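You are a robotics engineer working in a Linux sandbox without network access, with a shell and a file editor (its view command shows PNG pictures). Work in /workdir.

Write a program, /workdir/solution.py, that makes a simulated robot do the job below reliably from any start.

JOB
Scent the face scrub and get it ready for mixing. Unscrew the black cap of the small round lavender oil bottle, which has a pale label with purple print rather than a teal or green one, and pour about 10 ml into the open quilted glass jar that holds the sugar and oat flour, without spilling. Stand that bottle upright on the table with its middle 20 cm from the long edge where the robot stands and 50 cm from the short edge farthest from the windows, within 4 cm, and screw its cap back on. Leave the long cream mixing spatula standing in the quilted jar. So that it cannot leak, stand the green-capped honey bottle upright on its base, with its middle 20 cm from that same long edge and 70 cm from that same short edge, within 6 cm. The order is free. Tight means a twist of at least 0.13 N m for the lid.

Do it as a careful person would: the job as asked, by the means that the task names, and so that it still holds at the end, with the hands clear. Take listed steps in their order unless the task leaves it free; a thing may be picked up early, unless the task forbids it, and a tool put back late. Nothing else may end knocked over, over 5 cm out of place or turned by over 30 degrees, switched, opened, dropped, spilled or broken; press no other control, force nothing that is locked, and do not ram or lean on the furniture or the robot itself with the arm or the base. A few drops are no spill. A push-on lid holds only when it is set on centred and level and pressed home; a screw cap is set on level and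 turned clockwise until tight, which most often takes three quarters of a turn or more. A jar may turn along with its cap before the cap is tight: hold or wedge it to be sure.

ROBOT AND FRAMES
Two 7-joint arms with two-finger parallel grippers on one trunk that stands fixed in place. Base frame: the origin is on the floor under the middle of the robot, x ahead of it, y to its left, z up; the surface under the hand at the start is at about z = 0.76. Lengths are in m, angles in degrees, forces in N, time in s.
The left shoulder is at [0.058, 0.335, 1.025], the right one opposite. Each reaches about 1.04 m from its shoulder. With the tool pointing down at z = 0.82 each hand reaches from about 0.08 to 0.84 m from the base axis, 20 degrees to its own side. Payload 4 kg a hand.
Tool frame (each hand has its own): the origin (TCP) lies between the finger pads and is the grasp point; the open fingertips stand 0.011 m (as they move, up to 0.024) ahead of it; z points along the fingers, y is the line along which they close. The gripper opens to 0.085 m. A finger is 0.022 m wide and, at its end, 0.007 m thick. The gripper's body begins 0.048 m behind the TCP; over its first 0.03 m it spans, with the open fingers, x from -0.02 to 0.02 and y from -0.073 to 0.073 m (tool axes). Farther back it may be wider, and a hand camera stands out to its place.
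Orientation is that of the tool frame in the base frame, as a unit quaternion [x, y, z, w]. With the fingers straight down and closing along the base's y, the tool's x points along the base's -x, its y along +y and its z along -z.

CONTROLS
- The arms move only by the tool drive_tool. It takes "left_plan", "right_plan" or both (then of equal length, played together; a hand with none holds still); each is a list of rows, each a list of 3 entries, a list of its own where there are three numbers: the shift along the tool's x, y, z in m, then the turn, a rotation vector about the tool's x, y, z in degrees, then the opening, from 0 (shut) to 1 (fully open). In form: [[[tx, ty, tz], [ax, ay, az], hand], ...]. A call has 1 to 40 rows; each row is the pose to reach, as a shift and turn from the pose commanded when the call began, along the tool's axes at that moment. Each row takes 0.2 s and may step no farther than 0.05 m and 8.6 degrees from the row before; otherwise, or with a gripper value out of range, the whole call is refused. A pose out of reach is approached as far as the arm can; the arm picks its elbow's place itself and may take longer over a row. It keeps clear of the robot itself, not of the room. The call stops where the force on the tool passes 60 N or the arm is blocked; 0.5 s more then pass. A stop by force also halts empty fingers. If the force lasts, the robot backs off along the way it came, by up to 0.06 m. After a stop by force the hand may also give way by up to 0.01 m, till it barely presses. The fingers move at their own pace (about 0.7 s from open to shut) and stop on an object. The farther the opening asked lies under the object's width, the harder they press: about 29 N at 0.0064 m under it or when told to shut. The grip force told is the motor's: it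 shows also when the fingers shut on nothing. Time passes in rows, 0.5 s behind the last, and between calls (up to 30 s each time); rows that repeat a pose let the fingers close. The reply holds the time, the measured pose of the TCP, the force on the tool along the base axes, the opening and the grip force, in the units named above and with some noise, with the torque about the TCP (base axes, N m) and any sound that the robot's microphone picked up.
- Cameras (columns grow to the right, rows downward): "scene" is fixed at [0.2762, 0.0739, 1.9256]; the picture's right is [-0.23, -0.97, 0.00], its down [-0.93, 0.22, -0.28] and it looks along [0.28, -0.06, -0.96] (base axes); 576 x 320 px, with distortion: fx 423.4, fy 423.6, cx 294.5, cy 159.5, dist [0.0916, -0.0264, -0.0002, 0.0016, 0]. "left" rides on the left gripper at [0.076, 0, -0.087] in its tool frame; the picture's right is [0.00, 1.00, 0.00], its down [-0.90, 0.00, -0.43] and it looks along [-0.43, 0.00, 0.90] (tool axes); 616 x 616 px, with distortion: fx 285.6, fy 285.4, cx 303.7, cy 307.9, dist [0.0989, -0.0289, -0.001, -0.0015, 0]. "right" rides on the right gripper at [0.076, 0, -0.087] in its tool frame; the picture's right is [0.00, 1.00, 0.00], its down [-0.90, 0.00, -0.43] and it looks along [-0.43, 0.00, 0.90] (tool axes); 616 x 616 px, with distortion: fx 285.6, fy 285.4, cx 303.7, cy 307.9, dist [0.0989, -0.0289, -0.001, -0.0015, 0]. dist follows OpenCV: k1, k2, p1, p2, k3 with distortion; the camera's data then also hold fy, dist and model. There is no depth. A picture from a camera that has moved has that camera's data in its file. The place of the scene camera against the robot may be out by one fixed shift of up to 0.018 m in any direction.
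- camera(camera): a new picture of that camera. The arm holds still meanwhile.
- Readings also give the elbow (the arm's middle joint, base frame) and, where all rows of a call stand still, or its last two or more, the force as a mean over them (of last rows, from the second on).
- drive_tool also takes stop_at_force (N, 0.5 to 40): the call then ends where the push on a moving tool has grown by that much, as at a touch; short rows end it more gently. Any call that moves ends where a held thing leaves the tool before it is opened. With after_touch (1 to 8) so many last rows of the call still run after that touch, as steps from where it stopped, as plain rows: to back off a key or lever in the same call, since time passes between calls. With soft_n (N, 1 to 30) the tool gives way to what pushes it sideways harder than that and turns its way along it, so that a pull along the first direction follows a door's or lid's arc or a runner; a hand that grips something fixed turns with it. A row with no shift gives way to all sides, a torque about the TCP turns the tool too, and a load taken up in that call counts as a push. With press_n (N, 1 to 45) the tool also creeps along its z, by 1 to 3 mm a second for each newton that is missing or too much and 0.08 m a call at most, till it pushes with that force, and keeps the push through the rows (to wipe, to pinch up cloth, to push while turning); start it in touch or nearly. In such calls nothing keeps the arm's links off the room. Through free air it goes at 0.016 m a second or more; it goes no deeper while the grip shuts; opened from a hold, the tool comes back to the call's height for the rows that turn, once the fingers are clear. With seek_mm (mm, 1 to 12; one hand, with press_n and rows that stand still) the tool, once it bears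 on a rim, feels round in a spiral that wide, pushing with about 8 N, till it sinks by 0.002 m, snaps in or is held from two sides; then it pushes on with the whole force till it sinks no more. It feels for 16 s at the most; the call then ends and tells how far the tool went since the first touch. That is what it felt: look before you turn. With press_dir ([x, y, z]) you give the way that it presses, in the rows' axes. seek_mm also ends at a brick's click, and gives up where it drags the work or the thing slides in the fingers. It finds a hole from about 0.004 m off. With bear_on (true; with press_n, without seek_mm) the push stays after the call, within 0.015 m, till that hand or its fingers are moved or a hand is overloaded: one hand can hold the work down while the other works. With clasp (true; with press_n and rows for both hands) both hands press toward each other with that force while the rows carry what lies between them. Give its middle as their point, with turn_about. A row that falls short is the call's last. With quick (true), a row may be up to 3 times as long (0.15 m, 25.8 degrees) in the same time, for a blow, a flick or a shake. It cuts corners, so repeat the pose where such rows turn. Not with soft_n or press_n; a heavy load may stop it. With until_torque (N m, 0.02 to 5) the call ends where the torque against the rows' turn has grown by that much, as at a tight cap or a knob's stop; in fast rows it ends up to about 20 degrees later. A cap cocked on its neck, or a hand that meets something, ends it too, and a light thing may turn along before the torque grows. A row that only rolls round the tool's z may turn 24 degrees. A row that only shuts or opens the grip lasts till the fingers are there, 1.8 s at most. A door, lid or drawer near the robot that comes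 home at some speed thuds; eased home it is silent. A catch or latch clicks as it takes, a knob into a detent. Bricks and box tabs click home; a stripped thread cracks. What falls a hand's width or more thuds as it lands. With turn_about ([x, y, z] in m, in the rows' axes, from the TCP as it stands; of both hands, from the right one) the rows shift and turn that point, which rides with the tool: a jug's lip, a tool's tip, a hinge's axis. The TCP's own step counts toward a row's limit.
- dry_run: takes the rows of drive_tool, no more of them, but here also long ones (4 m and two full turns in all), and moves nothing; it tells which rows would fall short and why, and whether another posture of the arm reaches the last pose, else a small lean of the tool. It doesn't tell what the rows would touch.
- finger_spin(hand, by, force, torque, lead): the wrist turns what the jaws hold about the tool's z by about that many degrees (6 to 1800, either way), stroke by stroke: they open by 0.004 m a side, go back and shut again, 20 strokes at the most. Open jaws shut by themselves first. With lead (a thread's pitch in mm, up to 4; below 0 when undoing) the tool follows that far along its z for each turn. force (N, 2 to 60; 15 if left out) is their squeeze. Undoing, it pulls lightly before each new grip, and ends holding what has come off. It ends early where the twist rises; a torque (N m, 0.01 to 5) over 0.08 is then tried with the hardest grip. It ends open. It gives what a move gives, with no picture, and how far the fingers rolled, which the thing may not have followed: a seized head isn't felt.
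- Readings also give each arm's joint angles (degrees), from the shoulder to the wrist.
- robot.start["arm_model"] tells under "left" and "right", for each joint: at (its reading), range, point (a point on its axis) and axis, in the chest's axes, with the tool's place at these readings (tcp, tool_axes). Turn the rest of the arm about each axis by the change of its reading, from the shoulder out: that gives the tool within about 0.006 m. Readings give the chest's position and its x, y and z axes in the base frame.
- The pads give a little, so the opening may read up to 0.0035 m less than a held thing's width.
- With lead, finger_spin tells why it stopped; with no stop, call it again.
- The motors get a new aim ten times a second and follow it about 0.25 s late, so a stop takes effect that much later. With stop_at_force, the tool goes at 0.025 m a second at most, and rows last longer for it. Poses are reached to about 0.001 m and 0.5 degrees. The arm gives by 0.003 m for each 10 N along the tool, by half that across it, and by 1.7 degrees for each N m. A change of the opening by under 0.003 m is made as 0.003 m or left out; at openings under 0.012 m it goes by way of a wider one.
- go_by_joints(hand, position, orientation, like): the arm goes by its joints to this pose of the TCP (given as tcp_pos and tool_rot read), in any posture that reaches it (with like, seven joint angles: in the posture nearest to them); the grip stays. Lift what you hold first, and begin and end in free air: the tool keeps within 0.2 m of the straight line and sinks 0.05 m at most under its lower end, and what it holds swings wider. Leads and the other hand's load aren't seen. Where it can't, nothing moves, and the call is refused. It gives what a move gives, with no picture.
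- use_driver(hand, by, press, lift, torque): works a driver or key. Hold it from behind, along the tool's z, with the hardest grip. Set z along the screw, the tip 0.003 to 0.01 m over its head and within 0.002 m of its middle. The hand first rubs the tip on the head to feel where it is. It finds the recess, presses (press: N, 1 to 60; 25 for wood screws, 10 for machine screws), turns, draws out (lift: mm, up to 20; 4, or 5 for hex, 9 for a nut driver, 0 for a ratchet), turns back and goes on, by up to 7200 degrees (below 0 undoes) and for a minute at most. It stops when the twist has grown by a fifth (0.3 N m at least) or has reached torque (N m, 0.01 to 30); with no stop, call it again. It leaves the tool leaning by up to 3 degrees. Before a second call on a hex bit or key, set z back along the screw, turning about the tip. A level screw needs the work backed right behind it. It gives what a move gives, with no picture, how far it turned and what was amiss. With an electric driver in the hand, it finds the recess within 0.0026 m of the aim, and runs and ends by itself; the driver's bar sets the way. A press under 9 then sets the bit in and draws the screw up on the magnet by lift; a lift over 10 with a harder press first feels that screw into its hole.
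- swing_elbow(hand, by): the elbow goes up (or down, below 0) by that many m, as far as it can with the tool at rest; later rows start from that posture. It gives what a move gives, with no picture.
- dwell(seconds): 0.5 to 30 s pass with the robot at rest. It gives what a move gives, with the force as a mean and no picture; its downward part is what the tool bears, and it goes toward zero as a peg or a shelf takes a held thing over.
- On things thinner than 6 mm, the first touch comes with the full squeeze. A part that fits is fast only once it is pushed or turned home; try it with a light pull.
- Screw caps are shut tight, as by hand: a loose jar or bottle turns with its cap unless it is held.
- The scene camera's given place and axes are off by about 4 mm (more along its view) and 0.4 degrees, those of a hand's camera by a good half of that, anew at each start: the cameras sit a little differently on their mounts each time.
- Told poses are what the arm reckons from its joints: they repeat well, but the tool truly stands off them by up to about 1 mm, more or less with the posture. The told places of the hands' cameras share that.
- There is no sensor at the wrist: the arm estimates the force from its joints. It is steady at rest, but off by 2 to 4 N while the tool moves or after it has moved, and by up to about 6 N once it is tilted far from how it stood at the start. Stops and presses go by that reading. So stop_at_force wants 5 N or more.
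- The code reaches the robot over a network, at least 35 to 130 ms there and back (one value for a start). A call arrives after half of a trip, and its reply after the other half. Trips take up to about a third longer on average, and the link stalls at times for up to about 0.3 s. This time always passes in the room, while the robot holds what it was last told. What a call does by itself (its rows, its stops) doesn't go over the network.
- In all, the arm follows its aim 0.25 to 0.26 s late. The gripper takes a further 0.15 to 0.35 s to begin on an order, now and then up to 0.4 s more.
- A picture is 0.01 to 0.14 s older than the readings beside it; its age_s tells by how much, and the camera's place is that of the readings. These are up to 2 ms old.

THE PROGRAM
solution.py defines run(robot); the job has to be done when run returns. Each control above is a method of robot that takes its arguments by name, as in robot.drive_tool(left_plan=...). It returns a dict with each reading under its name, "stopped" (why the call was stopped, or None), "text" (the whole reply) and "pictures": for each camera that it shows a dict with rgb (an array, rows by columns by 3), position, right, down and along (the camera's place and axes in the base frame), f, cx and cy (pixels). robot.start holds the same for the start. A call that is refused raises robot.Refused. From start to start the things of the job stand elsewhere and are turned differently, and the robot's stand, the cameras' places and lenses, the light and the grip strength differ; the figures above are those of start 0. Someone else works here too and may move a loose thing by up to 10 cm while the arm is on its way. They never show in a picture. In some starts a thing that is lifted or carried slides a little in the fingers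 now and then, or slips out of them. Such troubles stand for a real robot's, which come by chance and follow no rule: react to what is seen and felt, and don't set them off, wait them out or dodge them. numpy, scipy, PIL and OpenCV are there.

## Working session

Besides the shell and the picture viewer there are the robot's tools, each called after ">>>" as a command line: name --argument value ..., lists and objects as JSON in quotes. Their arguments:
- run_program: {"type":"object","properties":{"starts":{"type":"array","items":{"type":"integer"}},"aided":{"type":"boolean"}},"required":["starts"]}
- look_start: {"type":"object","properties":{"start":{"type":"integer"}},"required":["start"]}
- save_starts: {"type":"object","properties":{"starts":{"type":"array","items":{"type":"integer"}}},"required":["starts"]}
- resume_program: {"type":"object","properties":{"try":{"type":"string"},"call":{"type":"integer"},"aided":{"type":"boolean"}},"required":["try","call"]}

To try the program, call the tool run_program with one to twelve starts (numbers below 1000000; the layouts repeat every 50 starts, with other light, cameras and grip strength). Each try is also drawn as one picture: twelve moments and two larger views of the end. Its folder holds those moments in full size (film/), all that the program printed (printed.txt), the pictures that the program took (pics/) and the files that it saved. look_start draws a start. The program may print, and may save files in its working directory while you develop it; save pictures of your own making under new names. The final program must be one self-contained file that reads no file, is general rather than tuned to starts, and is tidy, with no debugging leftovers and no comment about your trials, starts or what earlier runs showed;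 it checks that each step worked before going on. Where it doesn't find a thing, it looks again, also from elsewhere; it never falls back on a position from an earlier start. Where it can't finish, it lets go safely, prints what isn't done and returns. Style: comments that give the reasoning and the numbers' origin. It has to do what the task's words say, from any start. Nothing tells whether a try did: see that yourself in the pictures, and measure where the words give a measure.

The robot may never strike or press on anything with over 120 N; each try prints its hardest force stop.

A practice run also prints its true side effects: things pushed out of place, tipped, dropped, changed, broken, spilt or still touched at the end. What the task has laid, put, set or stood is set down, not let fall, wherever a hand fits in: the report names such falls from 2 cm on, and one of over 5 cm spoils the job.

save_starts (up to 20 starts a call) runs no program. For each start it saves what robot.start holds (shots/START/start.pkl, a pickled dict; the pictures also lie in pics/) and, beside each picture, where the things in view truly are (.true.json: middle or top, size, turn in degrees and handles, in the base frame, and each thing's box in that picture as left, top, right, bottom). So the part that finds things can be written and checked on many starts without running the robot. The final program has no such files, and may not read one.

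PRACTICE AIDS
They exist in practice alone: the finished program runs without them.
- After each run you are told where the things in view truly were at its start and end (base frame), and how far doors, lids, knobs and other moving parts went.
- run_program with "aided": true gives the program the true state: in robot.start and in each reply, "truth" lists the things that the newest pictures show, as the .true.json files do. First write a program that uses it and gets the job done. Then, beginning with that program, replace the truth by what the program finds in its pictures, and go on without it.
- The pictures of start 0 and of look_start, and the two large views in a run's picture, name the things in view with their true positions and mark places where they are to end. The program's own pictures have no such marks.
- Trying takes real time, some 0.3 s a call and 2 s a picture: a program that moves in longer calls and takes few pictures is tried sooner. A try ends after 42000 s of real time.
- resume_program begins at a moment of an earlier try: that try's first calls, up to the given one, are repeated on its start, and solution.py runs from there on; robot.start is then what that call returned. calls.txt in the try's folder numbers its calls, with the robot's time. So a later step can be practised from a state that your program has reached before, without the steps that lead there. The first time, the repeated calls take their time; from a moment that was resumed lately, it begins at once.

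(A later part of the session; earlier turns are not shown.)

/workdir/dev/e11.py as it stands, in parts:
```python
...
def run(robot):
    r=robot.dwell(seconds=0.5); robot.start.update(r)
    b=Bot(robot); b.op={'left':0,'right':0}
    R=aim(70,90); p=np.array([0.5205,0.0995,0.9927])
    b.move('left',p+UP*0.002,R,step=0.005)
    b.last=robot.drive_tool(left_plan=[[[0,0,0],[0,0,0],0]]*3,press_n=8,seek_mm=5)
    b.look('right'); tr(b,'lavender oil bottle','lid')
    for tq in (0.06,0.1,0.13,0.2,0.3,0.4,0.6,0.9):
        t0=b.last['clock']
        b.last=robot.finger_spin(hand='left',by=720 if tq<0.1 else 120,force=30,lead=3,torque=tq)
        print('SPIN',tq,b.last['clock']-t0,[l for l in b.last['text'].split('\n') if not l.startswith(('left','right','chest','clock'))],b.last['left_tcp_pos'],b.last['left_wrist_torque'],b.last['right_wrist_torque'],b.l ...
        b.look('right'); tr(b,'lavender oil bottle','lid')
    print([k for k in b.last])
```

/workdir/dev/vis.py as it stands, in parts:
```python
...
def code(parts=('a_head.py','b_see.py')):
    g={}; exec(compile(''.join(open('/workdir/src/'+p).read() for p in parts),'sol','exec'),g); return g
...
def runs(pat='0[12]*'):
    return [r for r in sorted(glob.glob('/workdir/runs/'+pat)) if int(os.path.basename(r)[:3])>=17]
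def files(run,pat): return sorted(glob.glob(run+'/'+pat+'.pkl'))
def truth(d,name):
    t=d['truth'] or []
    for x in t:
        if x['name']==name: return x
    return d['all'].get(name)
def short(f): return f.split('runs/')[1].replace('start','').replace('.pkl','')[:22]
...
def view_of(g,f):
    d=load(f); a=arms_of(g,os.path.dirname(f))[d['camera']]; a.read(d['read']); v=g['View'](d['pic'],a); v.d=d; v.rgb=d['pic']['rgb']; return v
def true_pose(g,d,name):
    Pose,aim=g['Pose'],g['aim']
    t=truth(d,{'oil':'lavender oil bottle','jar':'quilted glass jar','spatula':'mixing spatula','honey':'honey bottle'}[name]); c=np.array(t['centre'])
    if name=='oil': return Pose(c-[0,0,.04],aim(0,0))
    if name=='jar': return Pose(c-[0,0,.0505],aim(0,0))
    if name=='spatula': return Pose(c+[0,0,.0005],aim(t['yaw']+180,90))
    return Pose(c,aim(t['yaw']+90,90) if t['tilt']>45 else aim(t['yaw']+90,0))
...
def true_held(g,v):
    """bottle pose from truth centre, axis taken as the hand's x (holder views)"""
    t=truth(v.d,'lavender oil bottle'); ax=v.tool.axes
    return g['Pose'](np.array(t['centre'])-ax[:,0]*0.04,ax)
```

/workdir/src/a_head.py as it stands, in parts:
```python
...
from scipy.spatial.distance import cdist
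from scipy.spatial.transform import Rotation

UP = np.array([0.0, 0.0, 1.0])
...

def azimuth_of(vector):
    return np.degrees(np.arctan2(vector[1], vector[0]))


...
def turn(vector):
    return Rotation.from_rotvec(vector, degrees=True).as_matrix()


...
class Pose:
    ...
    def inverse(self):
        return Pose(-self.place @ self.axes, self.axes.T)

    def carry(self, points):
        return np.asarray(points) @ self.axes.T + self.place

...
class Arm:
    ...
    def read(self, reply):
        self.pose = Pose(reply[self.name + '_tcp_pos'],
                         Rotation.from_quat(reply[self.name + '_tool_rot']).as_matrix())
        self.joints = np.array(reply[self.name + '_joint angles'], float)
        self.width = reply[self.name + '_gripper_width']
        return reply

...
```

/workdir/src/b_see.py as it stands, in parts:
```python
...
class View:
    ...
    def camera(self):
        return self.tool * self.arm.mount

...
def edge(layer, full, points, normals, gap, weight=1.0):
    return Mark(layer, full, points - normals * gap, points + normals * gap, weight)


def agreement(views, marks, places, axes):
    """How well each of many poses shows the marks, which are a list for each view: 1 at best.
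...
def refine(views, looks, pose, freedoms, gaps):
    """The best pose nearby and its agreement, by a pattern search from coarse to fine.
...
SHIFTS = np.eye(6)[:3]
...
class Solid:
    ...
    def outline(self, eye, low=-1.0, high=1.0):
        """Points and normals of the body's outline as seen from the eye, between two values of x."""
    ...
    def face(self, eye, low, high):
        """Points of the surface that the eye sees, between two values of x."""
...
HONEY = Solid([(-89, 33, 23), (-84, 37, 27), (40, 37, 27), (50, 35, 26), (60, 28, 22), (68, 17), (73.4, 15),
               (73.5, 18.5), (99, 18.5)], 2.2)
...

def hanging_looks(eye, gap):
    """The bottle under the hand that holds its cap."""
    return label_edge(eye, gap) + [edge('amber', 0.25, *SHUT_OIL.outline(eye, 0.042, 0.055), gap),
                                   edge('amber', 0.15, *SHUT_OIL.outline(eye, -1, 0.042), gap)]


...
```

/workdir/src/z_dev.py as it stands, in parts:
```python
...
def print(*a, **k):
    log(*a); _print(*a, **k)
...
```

View /workdir/v/a.png

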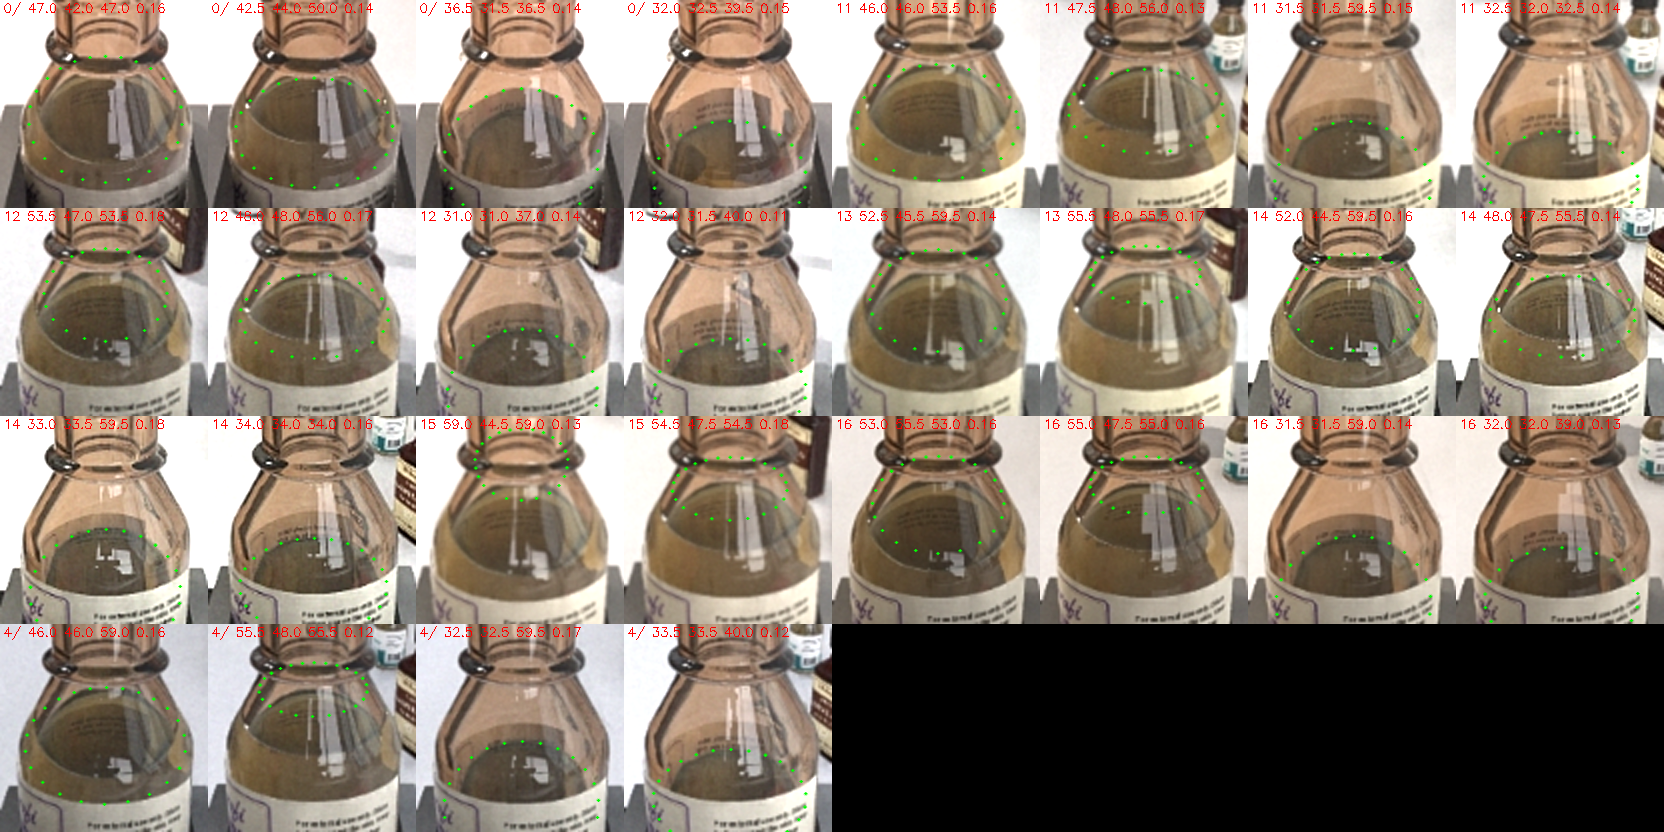

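```bash
cd /workdir; cat > t.py <<'E'
from dev.vis import *
g=code(); Pose=g['Pose']; I=np.eye(6); UP=g['UP']
piv=np.r_[0,0,0.016*np.radians(900),0,900,0]
R=g['OPEN_OIL'].rings
def rim(level,up,wall,angs):
    x=np.full(len(angs),level)
    for _ in range(10):
        r=np.interp(x,R[:6,0],R[:6,1])-wall
        x=0.5*x+0.5*(level-r*(up[1]*np.sin(angs)+up[2]*np.cos(angs))/up[0])
    return np.c_[x,r*np.sin(angs),r*np.cos(angs)]
res={}
for r in runs('020*'):
    for k in (0,3,2,4,7,6):
        fs=files(r,'*inspect*')
        if len(fs)<=k: continue
        v=view_of(g,fs[k]); T=true_held(g,v)
        s,P=g['refine']([v],g['held_looks'],T,[I[0],I[1],I[2]*2,piv],(0.002,0.001))
        up=UP@P.axes; angs=np.radians(np.linspace(-70,70,35)); L=np.arange(0.02,0.057,0.00025)
        for wall in (0.0012,0.002,0.0028,0.0036):
            pts=np.array([rim(l,up,wall,angs) for l in L])
            a=v.read('red',P.carry(pts+up*0.0012))[0]-v.read('red',P.carry(pts-up*0.0012))[0]
            a=np.clip(a/0.12,-1,1).mean(1); res.setdefault(wall,{}).setdefault(short(r+'/'),[]).append((L[a.argmax()]*1000,a.max()))
for wall in res:
    print(wall,'score',np.mean([x[1] for r in res[wall].values() for x in r[:3]]).round(3),np.mean([x[1] for r in res[wall].values() for x in r[3:]]).round(3))
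    if wall in(0.002,0.0028):
        for r,x in res[wall].items(): print('  ',r,' '.join('%.1f(%.2f)'%y for y in x))
E
python t.py
```

```text
0.0012 score 0.489 0.498
0.002 score 0.568 0.528
   020_0/ 42.8(0.46) 44.5(0.63) 48.3(0.67) 56.0(0.42) 33.3(0.46) 35.0(0.47)
   020_11/ 47.0(0.53) 48.5(0.57) 48.5(0.53) 32.5(0.49) 32.8(0.56) 33.5(0.63)
   020_12/ 47.5(0.60) 48.3(0.61) 48.3(0.57) 32.0(0.46) 32.3(0.48) 32.5(0.54)
   020_13/ 46.8(0.51) 48.5(0.58) 49.0(0.57)
   020_14/ 45.5(0.54) 48.3(0.66) 49.0(0.65) 34.0(0.55) 34.8(0.59) 35.5(0.55)
   020_15/ 45.0(0.49) 48.0(0.59) 49.0(0.58)
   020_16/ 46.5(0.57) 47.8(0.60) 48.0(0.65) 32.5(0.53) 33.0(0.55) 33.5(0.61)
   020_4/ 47.0(0.60) 48.5(0.56) 48.8(0.56) 33.3(0.57) 34.0(0.48) 34.3(0.57)
   020_6/ 47.3(0.53) 49.0(0.56) 49.0(0.53) 32.8(0.53) 33.8(0.56) 34.3(0.62)
   020_7/ 44.8(0.49) 48.3(0.67) 49.3(0.63) 33.5(0.48) 34.8(0.50) 35.0(0.55)
   020_9/ 46.8(0.45) 48.5(0.51) 48.5(0.54) 33.0(0.45) 33.8(0.50) 33.8(0.56)
0.0028 score 0.603 0.576
   020_0/ 44.5(0.42) 45.3(0.62) 49.3(0.65) 33.3(0.43) 34.0(0.51) 35.8(0.52)
   020_11/ 48.0(0.59) 49.3(0.62) 49.0(0.59) 33.3(0.55) 33.5(0.61) 34.0(0.66)
   020_12/ 48.5(0.62) 49.0(0.65) 48.8(0.63) 32.8(0.52) 32.8(0.50) 33.0(0.55)
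   020_13/ 47.8(0.54) 49.3(0.59) 49.3(0.57)
   020_14/ 47.0(0.64) 49.0(0.72) 49.5(0.69) 34.8(0.61) 35.5(0.65) 36.0(0.61)
   020_15/ 46.5(0.53) 48.5(0.63) 49.5(0.61)
   020_16/ 47.5(0.64) 48.5(0.66) 48.5(0.72) 33.3(0.60) 33.5(0.61) 34.0(0.65)
   020_4/ 47.8(0.66) 49.3(0.59) 49.3(0.58) 34.0(0.64) 34.5(0.54) 34.8(0.61)
   020_6/ 48.5(0.55) 49.5(0.58) 49.5(0.54) 33.5(0.60) 34.3(0.62) 34.8(0.67)
   020_7/ 46.5(0.55) 49.0(0.70) 49.8(0.66) 34.3(0.54) 35.3(0.55) 35.5(0.59)
   020_9/ 48.8(0.48) 49.3(0.53) 49.0(0.55) 33.8(0.51) 34.3(0.55) 34.3(0.58)
0.0036 score 0.6 0.621
```

```bash
cd /workdir; python - <<'E'
s=open('src/b_see.py').read()
s+='''

def held_honey_looks(eye, gap):
    """From the hand that holds it: the cap, and the upper edge of the label under the clear shoulder."""
    points = HONEY.face(eye, 0.0345, 0.0365)
    return [edge('red', -0.2, *HONEY.outline(eye, 0.0735, 0.0745), gap),
            edge('red', -0.2, *HONEY.outline(eye, 0.0745, 0.098), gap),
            edge('red', -0.2, *HONEY.outline(eye, 0.098), gap), edge('yellow', 0.08, *HONEY.outline(eye, -0.06, 0.035), gap)]


def fit_in_hand(views, looks, tool, hold):
    """How a thing now sits in the fingers, as (agreement, the tool's pose in the thing's frame).

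    Between the pads it can only slide in their plane and turn about the line that joins them.
    """
    x, z, angle = np.mgrid[-0.024:0.025:0.004, -0.024:0.025:0.004, -24:25:6].reshape(3, -1)
    thing, turns = hold.inverse(), turn(np.outer(angle, [0, 1, 0]))
    places, axes = tool.carry(turns @ thing.place + np.c_[x, 0 * x, z]), tool.axes @ turns @ thing.axes
    expected = tool * thing
    marks = [looks(expected.inverse().carry(view.camera.place), 0.004) for view in views]
    best = agreement(views, marks, places, axes).argmax()
    about = hold.axes[:, 1] * 900                   # 1 mm at 0.06 m is 0.9 degrees
    freedoms = np.r_[SHIFTS, [np.r_[np.cross(hold.place, np.radians(about)), about]]]
    score, seen = refine(views, looks, Pose(places[best], axes[best]), freedoms, (0.003, 0.002, 0.001))
    return score, seen.inverse() * tool
'''
open('src/b_see.py','w').write(s)
E
cat > t.py <<'E'
from dev.vis import *
g=code(); Pose=g['Pose']
for r in runs('01[89]*')+runs('020_start[04]'):
    hold=None
    for f in files(r,'*take*')+files(r,'*carry*'): pass
    for f in sorted(files(r,'*take*')+files(r,'*carry*')):
        v=view_of(g,f); st=v.d['stack']; name='spatula' if 'do_spatula' in st else 'honey' if 'shift_honey' in st else 'oil'
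        if 'take' in f: hold=true_pose(g,v.d,name).inverse()*v.tool; continue
        if 'close_oil' in st: continue
        looks={'oil':g['oil_looks'],'spatula':g['spatula_looks'],'honey':g['held_honey_looks']}[name]; t=time.time()
        s,H=g['fit_in_hand']([v],looks,v.tool,hold); D=H.inverse()
        tc=np.array(truth(v.d,{'oil':'lavender oil bottle','spatula':'mixing spatula','honey':'honey bottle'}[name])['centre']); c0=[0.04,0,0] if name=='oil' else [0,0,0]
        print(short(f),name,'%.2f'%s,'centre err',((D.carry(c0)-v.tool.inverse().carry(tc))*1000).round(1),'moved',((H.place-hold.place)*1000).round(1),g['turn_vector'](hold.axes.T@H.axes).round(1)[1],'%.1fs'%(time.time()-t))
E
python t.py
```

```text
018_1/007_carry_l oil 0.50 centre err [6.3 2.7 9.8] moved [26.8 -0.9 13.7] -16.9 0.1s
018_1/008_carry_l oil 0.52 centre err [12.8  3.8 -3.4] moved [13.4 -1.2 -1.9] -9.7 0.1s
018_1/009_carry_l oil 0.51 centre err [14.3  3.7 -2. ] moved [14.8 -1.2  1.3] -14.0 0.1s
018_1/037_carry_l honey 0.68 centre err [ 1.5  2.5 -3.7] moved [-0.5 -3.3  3.7] 0.2 0.1s
018_1/038_carry_l honey 0.68 centre err [ 1.2  2.5 -4.2] moved [-0.3 -3.3  4. ] 0.2 0.1s
018_1/039_carry_l honey 0.74 centre err [ 3.   1.6 -1.9] moved [-0.1 -3.4  1.2] -4.4 0.1s
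018_1/043_carry_r spatula 0.43 centre err [  9.1   1.1 -13.8] moved [-14.7  -0.7  14.3] -5.8 0.1s
018_1/044_carry_r spatula 0.36 centre err [ 4.4  2.8 -3.7] moved [-7.3 -0.8  4.7] -3.2 0.1s
018_1/045_carry_r spatula 0.55 centre err [-2.   1.2  2.9] moved [-1.6  0.9 -2.3] -0.5 0.1s
018_1/046_carry_r spatula 0.67 centre err [-2.8  2.4  3.9] moved [-0.8  0.4 -3.8] -0.1 0.1s
018_1/047_carry_r spatula 0.59 centre err [-3.1  2.6  3.3] moved [-1.1  0.4 -3.1] -0.4 0.1s
018_1/051_carry_r honey 0.37 centre err [ 9.1  0.5 19.6] moved [  6.3  -0.4 -21.4] -16.2 0.1s
018_1/052_carry_r honey 0.37 centre err [ 8.7 -0.3 21. ] moved [  7.4  -0.4 -21.6] -16.4 0.1s
018_1/053_carry_r honey 0.34 centre err [ 6.8  0.5 20. ] moved [  6.9  -0.6 -21. ] -15.8 0.1s
018_1/054_carry_r honey 0.41 centre err [ 8.6  0.9 19.4] moved [  4.1  -0.4 -22.1] -15.5 0.1s
018_1/055_carry_r honey 0.39 centre err [ 8.4  0.7 17.8] moved [  3.6  -0.4 -21.3] -15.1 0.1s
018_1/056_carry_r honey 0.37 centre err [ 8.4  1.3 17.6] moved [  3.6  -0.4 -21.3] -15.3 0.1s
018_3/007_carry_l oil 0.52 centre err [6.8 0.9 4. ] moved [ 4.3 -0.8 12.4] -20.9 0.1s
018_3/008_carry_l oil 0.57 centre err [4.  1.3 4.7] moved [ 5.1 -1.   9.7] -15.5 0.1s
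018_3/009_carry_l oil 0.55 centre err [4.6 1.5 3.2] moved [ 4.  -1.4  7.4] -14.3 0.1s
018_3/037_carry_r spatula 0.69 centre err [-6.8  0.3  3.5] moved [ 7.5 -0.4 -0.1] -1.0 0.1s
018_3/038_carry_r spatula 0.33 centre err [ 2.2 -0.7 -4.6] moved [-3.1  1.   4.9] -0.9 0.1s
018_3/039_carry_r spatula 0.68 centre err [ 0.1  0.4 -2. ] moved [-0.9  0.   3.3] -1.0 0.1s
018_3/040_carry_r spatula 0.63 centre err [-2.6  0.5  2.3] moved [ 2.3  0.  -2.6] 0.8 0.1s
018_3/041_carry_r spatula 0.57 centre err [-1.9 -0.   1.7] moved [ 1.9  0.  -2.8] 1.0 0.1s
018_3/045_carry_r honey 0.65 centre err [-0.3  0.5 -1.1] moved [ 0.2 -0.8  0.5] -0.5 0.1s
018_3/046_carry_r honey 0.66 centre err [-0.6 -0.2 -0.9] moved [ 0.5 -0.8  0.5] -0.7 0.1s
018_3/047_carry_r honey 0.69 centre err [ 0.2  0.  -1.1] moved [ 0.2 -0.8  0.8] -0.2 0.1s
018_3/051_carry_r honey 0.37 centre err [10.5  0.6 21.9] moved [  7.8   0.1 -24.2] -16.7 0.1s
018_3/052_carry_r honey 0.36 centre err [ 9.8  1.  22.1] moved [  7.8   0.1 -24.2] -16.7 0.1s
018_3/053_carry_r honey 0.37 centre err [10.   0.3 22.5] moved [  8.2   0.1 -24.2] -16.7 0.1s
018_3/054_carry_r honey 0.39 centre err [10.4  0.7 22.3] moved [  8.3   0.1 -24.9] -17.3 0.1s
018_3/055_carry_r honey 0.38 centre err [ 8.4  0.8 23.3] moved [ 10.5   0.1 -24.9] -18.2 0.1s
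018_3/056_carry_r honey 0.36 centre err [ 4.1  0.3 13.3] moved [  5.4   0.  -14.8] -10.7 0.1s
019_5/009_carry_l oil 0.44 centre err [ 3.7 -0.1 18.9] moved [21.5 -1.7 37.8] -35.5 0.1s
019_5/010_carry_l oil 0.36 centre err [10.5  1.7  9.3] moved [17.8 -3.  21.7] -29.9 0.1s
019_5/011_carry_l oil 0.39 centre err [10.2  1.4 10.4] moved [18.  -3.1 22.9] -30.7 0.1s
019_8/009_carry_l oil 0.45 centre err [-16.2  -1.4  22.2] moved [24.8 -0.1 16.7] -5.3 0.1s
019_8/010_carry_l oil 0.48 centre err [-18.4  -1.2  21.6] moved [24.8 -0.3 14.4] -2.2 0.1s
019_8/011_carry_l oil 0.51 centre err [-16.8  -2.3  20.1] moved [23.2  0.3 12.7] -1.3 0.1s
019_8/039_carry_r spatula 0.53 centre err [ 1.3 -0.2 -0.2] moved [-0.5 -0.   0.8] -0.7 0.1s
019_8/040_carry_r spatula 0.35 centre err [ 9.2 -0.9  2.2] moved [-4.4 -0.   3.4] -9.1 0.1s
019_8/041_carry_r spatula 0.57 centre err [ 1.3 -1.7 -0.5] moved [-1.3  0.6  1.6] -0.8 0.1s
019_8/042_carry_r spatula 0.67 centre err [-3.7 -1.2  3.7] moved [ 1.5 -0.  -4.6] 1.0 0.1s
019_8/043_carry_r spatula 0.62 centre err [-4.9 -2.1  4.5] moved [ 2.3 -0.  -5. ] 1.1 0.1s
019_8/047_carry_l honey 0.66 centre err [ 0.2 -1.1 -0.9] moved [-0.3  1.6  1.2] -0.1 0.1s
019_8/048_carry_l honey 0.65 centre err [-0.  -1.  -1.7] moved [-0.3  1.6  1.2] -0.1 0.1s
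019_8/049_carry_l honey 0.69 centre err [ 0.6 -0.3 -1. ] moved [-0.7  1.6  1.6] 0.4 0.1s
019_8/053_carry_r honey 0.38 centre err [ 9.2  0.4 25.7] moved [ 10.5   0.2 -26.3] -19.3 0.1s
019_8/054_carry_r honey 0.38 centre err [ 9.4  0.3 26. ] moved [ 10.7   0.2 -26.5] -19.3 0.1s
019_8/055_carry_r honey 0.37 centre err [ 9.9 -0.6 24.8] moved [ 10.6   0.2 -25.9] -18.7 0.1s
019_8/056_carry_r honey 0.33 centre err [ 5.5 -0.7 15.5] moved [  5.5   0.3 -16.9] -11.8 0.1s
019_8/057_carry_r honey 0.34 centre err [ 4.7 -0.8 15.6] moved [  4.9   0.3 -17. ] -11.6 0.1s
019_8/058_carry_r honey 0.30 centre err [ 5.2 -2.  18.1] moved [  6.8   0.5 -19.4] -14.0 0.1s
020_0/010_carry_l oil 0.45 centre err [6.7 1.8 8.6] moved [20.2  0.3 13.1] -17.3 0.1s
020_0/011_carry_l oil 0.35 centre err [10.6  3.   8.5] moved [18.3 -0.4 20.3] -28.0 0.1s
020_0/012_carry_l oil 0.44 centre err [10.5  1.1  5.3] moved [16.8  0.8 12.9] -21.3 0.1s
020_4/010_carry_l oil 0.56 centre err [ 4.8 -0.8  1.8] moved [1.9 0.6 6.2] -13.0 0.1s
020_4/011_carry_l oil 0.58 centre err [ 5.7 -0.3 -0.2] moved [-0.   0.6  3. ] -12.1 0.1s
020_4/012_carry_l oil 0.50 centre err [ 4.4 -0.1  3.8] moved [ 2.1  0.5 15. ] -23.6 0.1s
```

```bash
cd /workdir; python - <<'E'
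s=open('src/b_see.py').read()
s=s[:s.index('\n\ndef held_honey_looks')]
s+='''

def fit_in_hand(view, looks, tool, hold):
    """How the bottle now sits in a hand, as the tool's pose in the bottle's frame; None if not seen.

    Between the pads it can only slide in their plane and turn about the line that joins them.
    """
    x, z, angle = np.mgrid[-0.024:0.025:0.003, -0.024:0.025:0.003, -18:19:6].reshape(3, -1)
    thing, turns = hold.inverse(), turn(np.outer(angle, [0, 1, 0]))
    places, axes = tool.carry(turns @ thing.place + np.c_[x, 0 * x, z]), tool.axes @ turns @ thing.axes
    eye = (tool * thing).inverse().carry(view.camera.place)
    rough = agreement([view], [looks(eye, 0.003)], places, axes) - np.hypot(x, z) - np.abs(angle) / 500
    about = hold.axes[:, 1] * 900                   # 1 mm at 0.06 m is 0.9 degrees
    freedoms = np.r_[SHIFTS, [np.r_[np.cross(hold.place, np.radians(about)), about]]]
    score, seen = refine([view], looks, Pose(places[rough.argmax()], axes[rough.argmax()]), freedoms, (0.002, 0.001))
    seen = seen.inverse() * tool
    return score, Pose(seen.place * [1, 0, 1], seen.axes)
'''
open('src/b_see.py','w').write(s)
E
cat > t.py <<'E'
from dev.vis import *
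g=code(); Pose=g['Pose']
for r in runs('020*')+runs('01[89]*'):
    fs=files(r,'*open_oil_r*')
    if not fs: continue
    v=view_of(g,files(r,'*take_l*')[0]); hold=true_pose(g,v.d,'oil'); hold=Pose(hold.place,g['aim'](g['azimuth_of'](v.tool.axes[:,1])+90,0)).inverse()*v.tool
    v=view_of(g,fs[0]); rd=v.d['read']; tool=Pose(rd['left_tcp_pos'],g['Rotation'].from_quat(rd['left_tool_rot']).as_matrix())
    def rep(s,H,tool,v,hold):
        t=truth(v.d,'lavender oil bottle'); B=tool*H.inverse()
        return '%.2f err%s tilt %.1f/%d slid %.1f'%(s,np.array2string((B.carry([0.04,0,0])-t['centre'])*1000,precision=1,floatmode='fixed',suppress_small=True,sign=' '),np.degrees(np.arccos(B.axes[2,0])),t['tilt'],(H.place-hold.place)[0]*1000)
    o=[rep(*g['fit_in_hand'](v,g['hanging_looks'],tool,hold),tool,v,hold)]
    for f in [fs[3]]+(files(r,'*inspect*')[6:7] or files(r,'*close_oil_r*')[:1]):
        v=view_of(g,f); hold=Pose([0.016,0,-0.005],np.eye(3)); o.append(rep(*g['fit_in_hand'](v,g['held_looks'],v.tool,hold),v.tool,v,hold))
    print('%-8s'%short(r+'/'),' | '.join(o))
E
python t.py
```

```text
020_0/   0.78 err[-0.3 -0.6  0.5] tilt 0.8/1 slid 12.2 | 0.68 err[ 0.7  0.7 -1.8] tilt 1.0/1 slid 14.1 | 0.68 err[ 0.4 -1.2 -0.2] tilt 1.3/1 slid 12.7
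020_11/  0.73 err[-0.1 -0.3  0.2] tilt 0.3/1 slid 0.0 | 0.78 err[-1.0 -0.4 -0.9] tilt 0.1/0 slid -0.8 | 0.78 err[-0.7 -0.2 -0.1] tilt nan/0 slid -1.0
020_12/  0.45 err[ 1.7 -0.0  0.4] tilt 8.6/0 slid -0.6 | 0.78 err[ 0.5 -2.0 -1.0] tilt 0.6/0 slid -0.7 | 0.77 err[ 0.4 -1.3 -1.2] tilt 1.2/0 slid -1.1
020_13/  0.60 err[ 0.3 -0.6 -0.2] tilt 1.9/0 slid 0.5 | 0.74 err[ 1.4  0.4 -1.8] tilt 1.2/0 slid 1.0
020_14/  0.71 err[-0.1  0.8  2.0] tilt 1.1/1 slid -2.0 | 0.78 err[ 0.3 -0.1 -0.7] tilt 0.5/1 slid 1.1 | 0.72 err[ 0.3 -0.3 -1.0] tilt 0.3/0 slid 1.5
020_15/  0.57 err[-2.5  1.1 -2.3] tilt 0.9/1 slid 1.0 | 0.70 err[-0.7  1.1 -2.8] tilt 1.3/0 slid 1.8
020_16/  0.69 err[-0.0 -0.2 -0.1] tilt 1.3/1 slid 0.4 | 0.79 err[-1.2 -2.4 -2.1] tilt 0.8/0 slid -1.5 | 0.77 err[-0.4 -1.0 -2.3] tilt 3.0/0 slid -0.8
020_4/   0.74 err[-2.1  0.4  0.0] tilt 1.3/0 slid 0.4 | 0.76 err[-0.4  0.8 -0.5] tilt 1.3/0 slid -0.1 | 0.71 err[-0.4  1.7 -0.5] tilt 2.2/0 slid 0.3
020_6/   0.78 err[ 1.0 -0.2 -1.0] tilt 1.4/1 slid 1.1 | 0.79 err[ 0.7 -0.1 -1.7] tilt 1.2/0 slid 1.5 | 0.74 err[ 1.4 -0.5 -2.0] tilt 1.2/1 slid 1.4
020_7/   0.60 err[-1.2  0.0  0.2] tilt 0.8/1 slid 0.6 | 0.72 err[-0.4  1.3 -1.7] tilt 1.3/0 slid 1.3 | 0.72 err[-0.3  1.4 -1.5] tilt 1.7/0 slid 1.3
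020_9/   0.76 err[-0.5 -0.2 -0.0] tilt 1.7/0 slid -1.0 | 0.78 err[-0.0  0.3 -1.2] tilt 1.5/0 slid -0.1 | 0.71 err[ 0.8  1.6 -1.0] tilt 2.6/0 slid 0.3
018_1/   0.77 err[ 0.5 -3.1 -0.5] tilt 0.5/2 slid 18.3 | 0.64 err[ 1.8 -1.1 -1.5] tilt nan/1 slid 18.6 | 0.65 err[ 1.1 -3.9  0.1] tilt nan/0 slid 16.2
018_3/   0.68 err[-0.6 -0.1  0.0] tilt 1.5/0 slid 1.4 | 0.72 err[-0.3 -1.4 -0.9] tilt 1.1/0 slid -0.0 | 0.72 err[-0.1 -1.4 -0.4] tilt 0.6/0 slid 0.1
019_5/   0.77 err[-0.1 -0.5  0.0] tilt 0.4/1 slid 12.2 | 0.69 err[ 0.5 -2.0  0.6] tilt 1.5/0 slid 11.7 | 0.68 err[-0.1 -1.4  0.8] tilt 1.3/0 slid 14.1
019_8/   0.70 err[-2.2  0.3 -1.3] tilt 1.2/1 slid 1.2 | 0.81 err[-1.4  1.1 -1.0] tilt 2.4/1 slid 0.9 | 0.78 err[-1.2  0.7 -0.9] tilt 3.1/1 slid 0.6/workdir/t.py:10: RuntimeWarning: invalid value encountered in arccos
  return '%.2f err%s tilt %.1f/%d slid %.1f'%(s,np.array2string((B.carry([0.04,0,0])-t['centre'])*1000,precision=1,floatmode='fixed',suppress_small=True,sign=' '),np.degrees(np.arccos(B.axes[2,0])),t['tilt'],(H.place-hold.place)[0]*1000)
```

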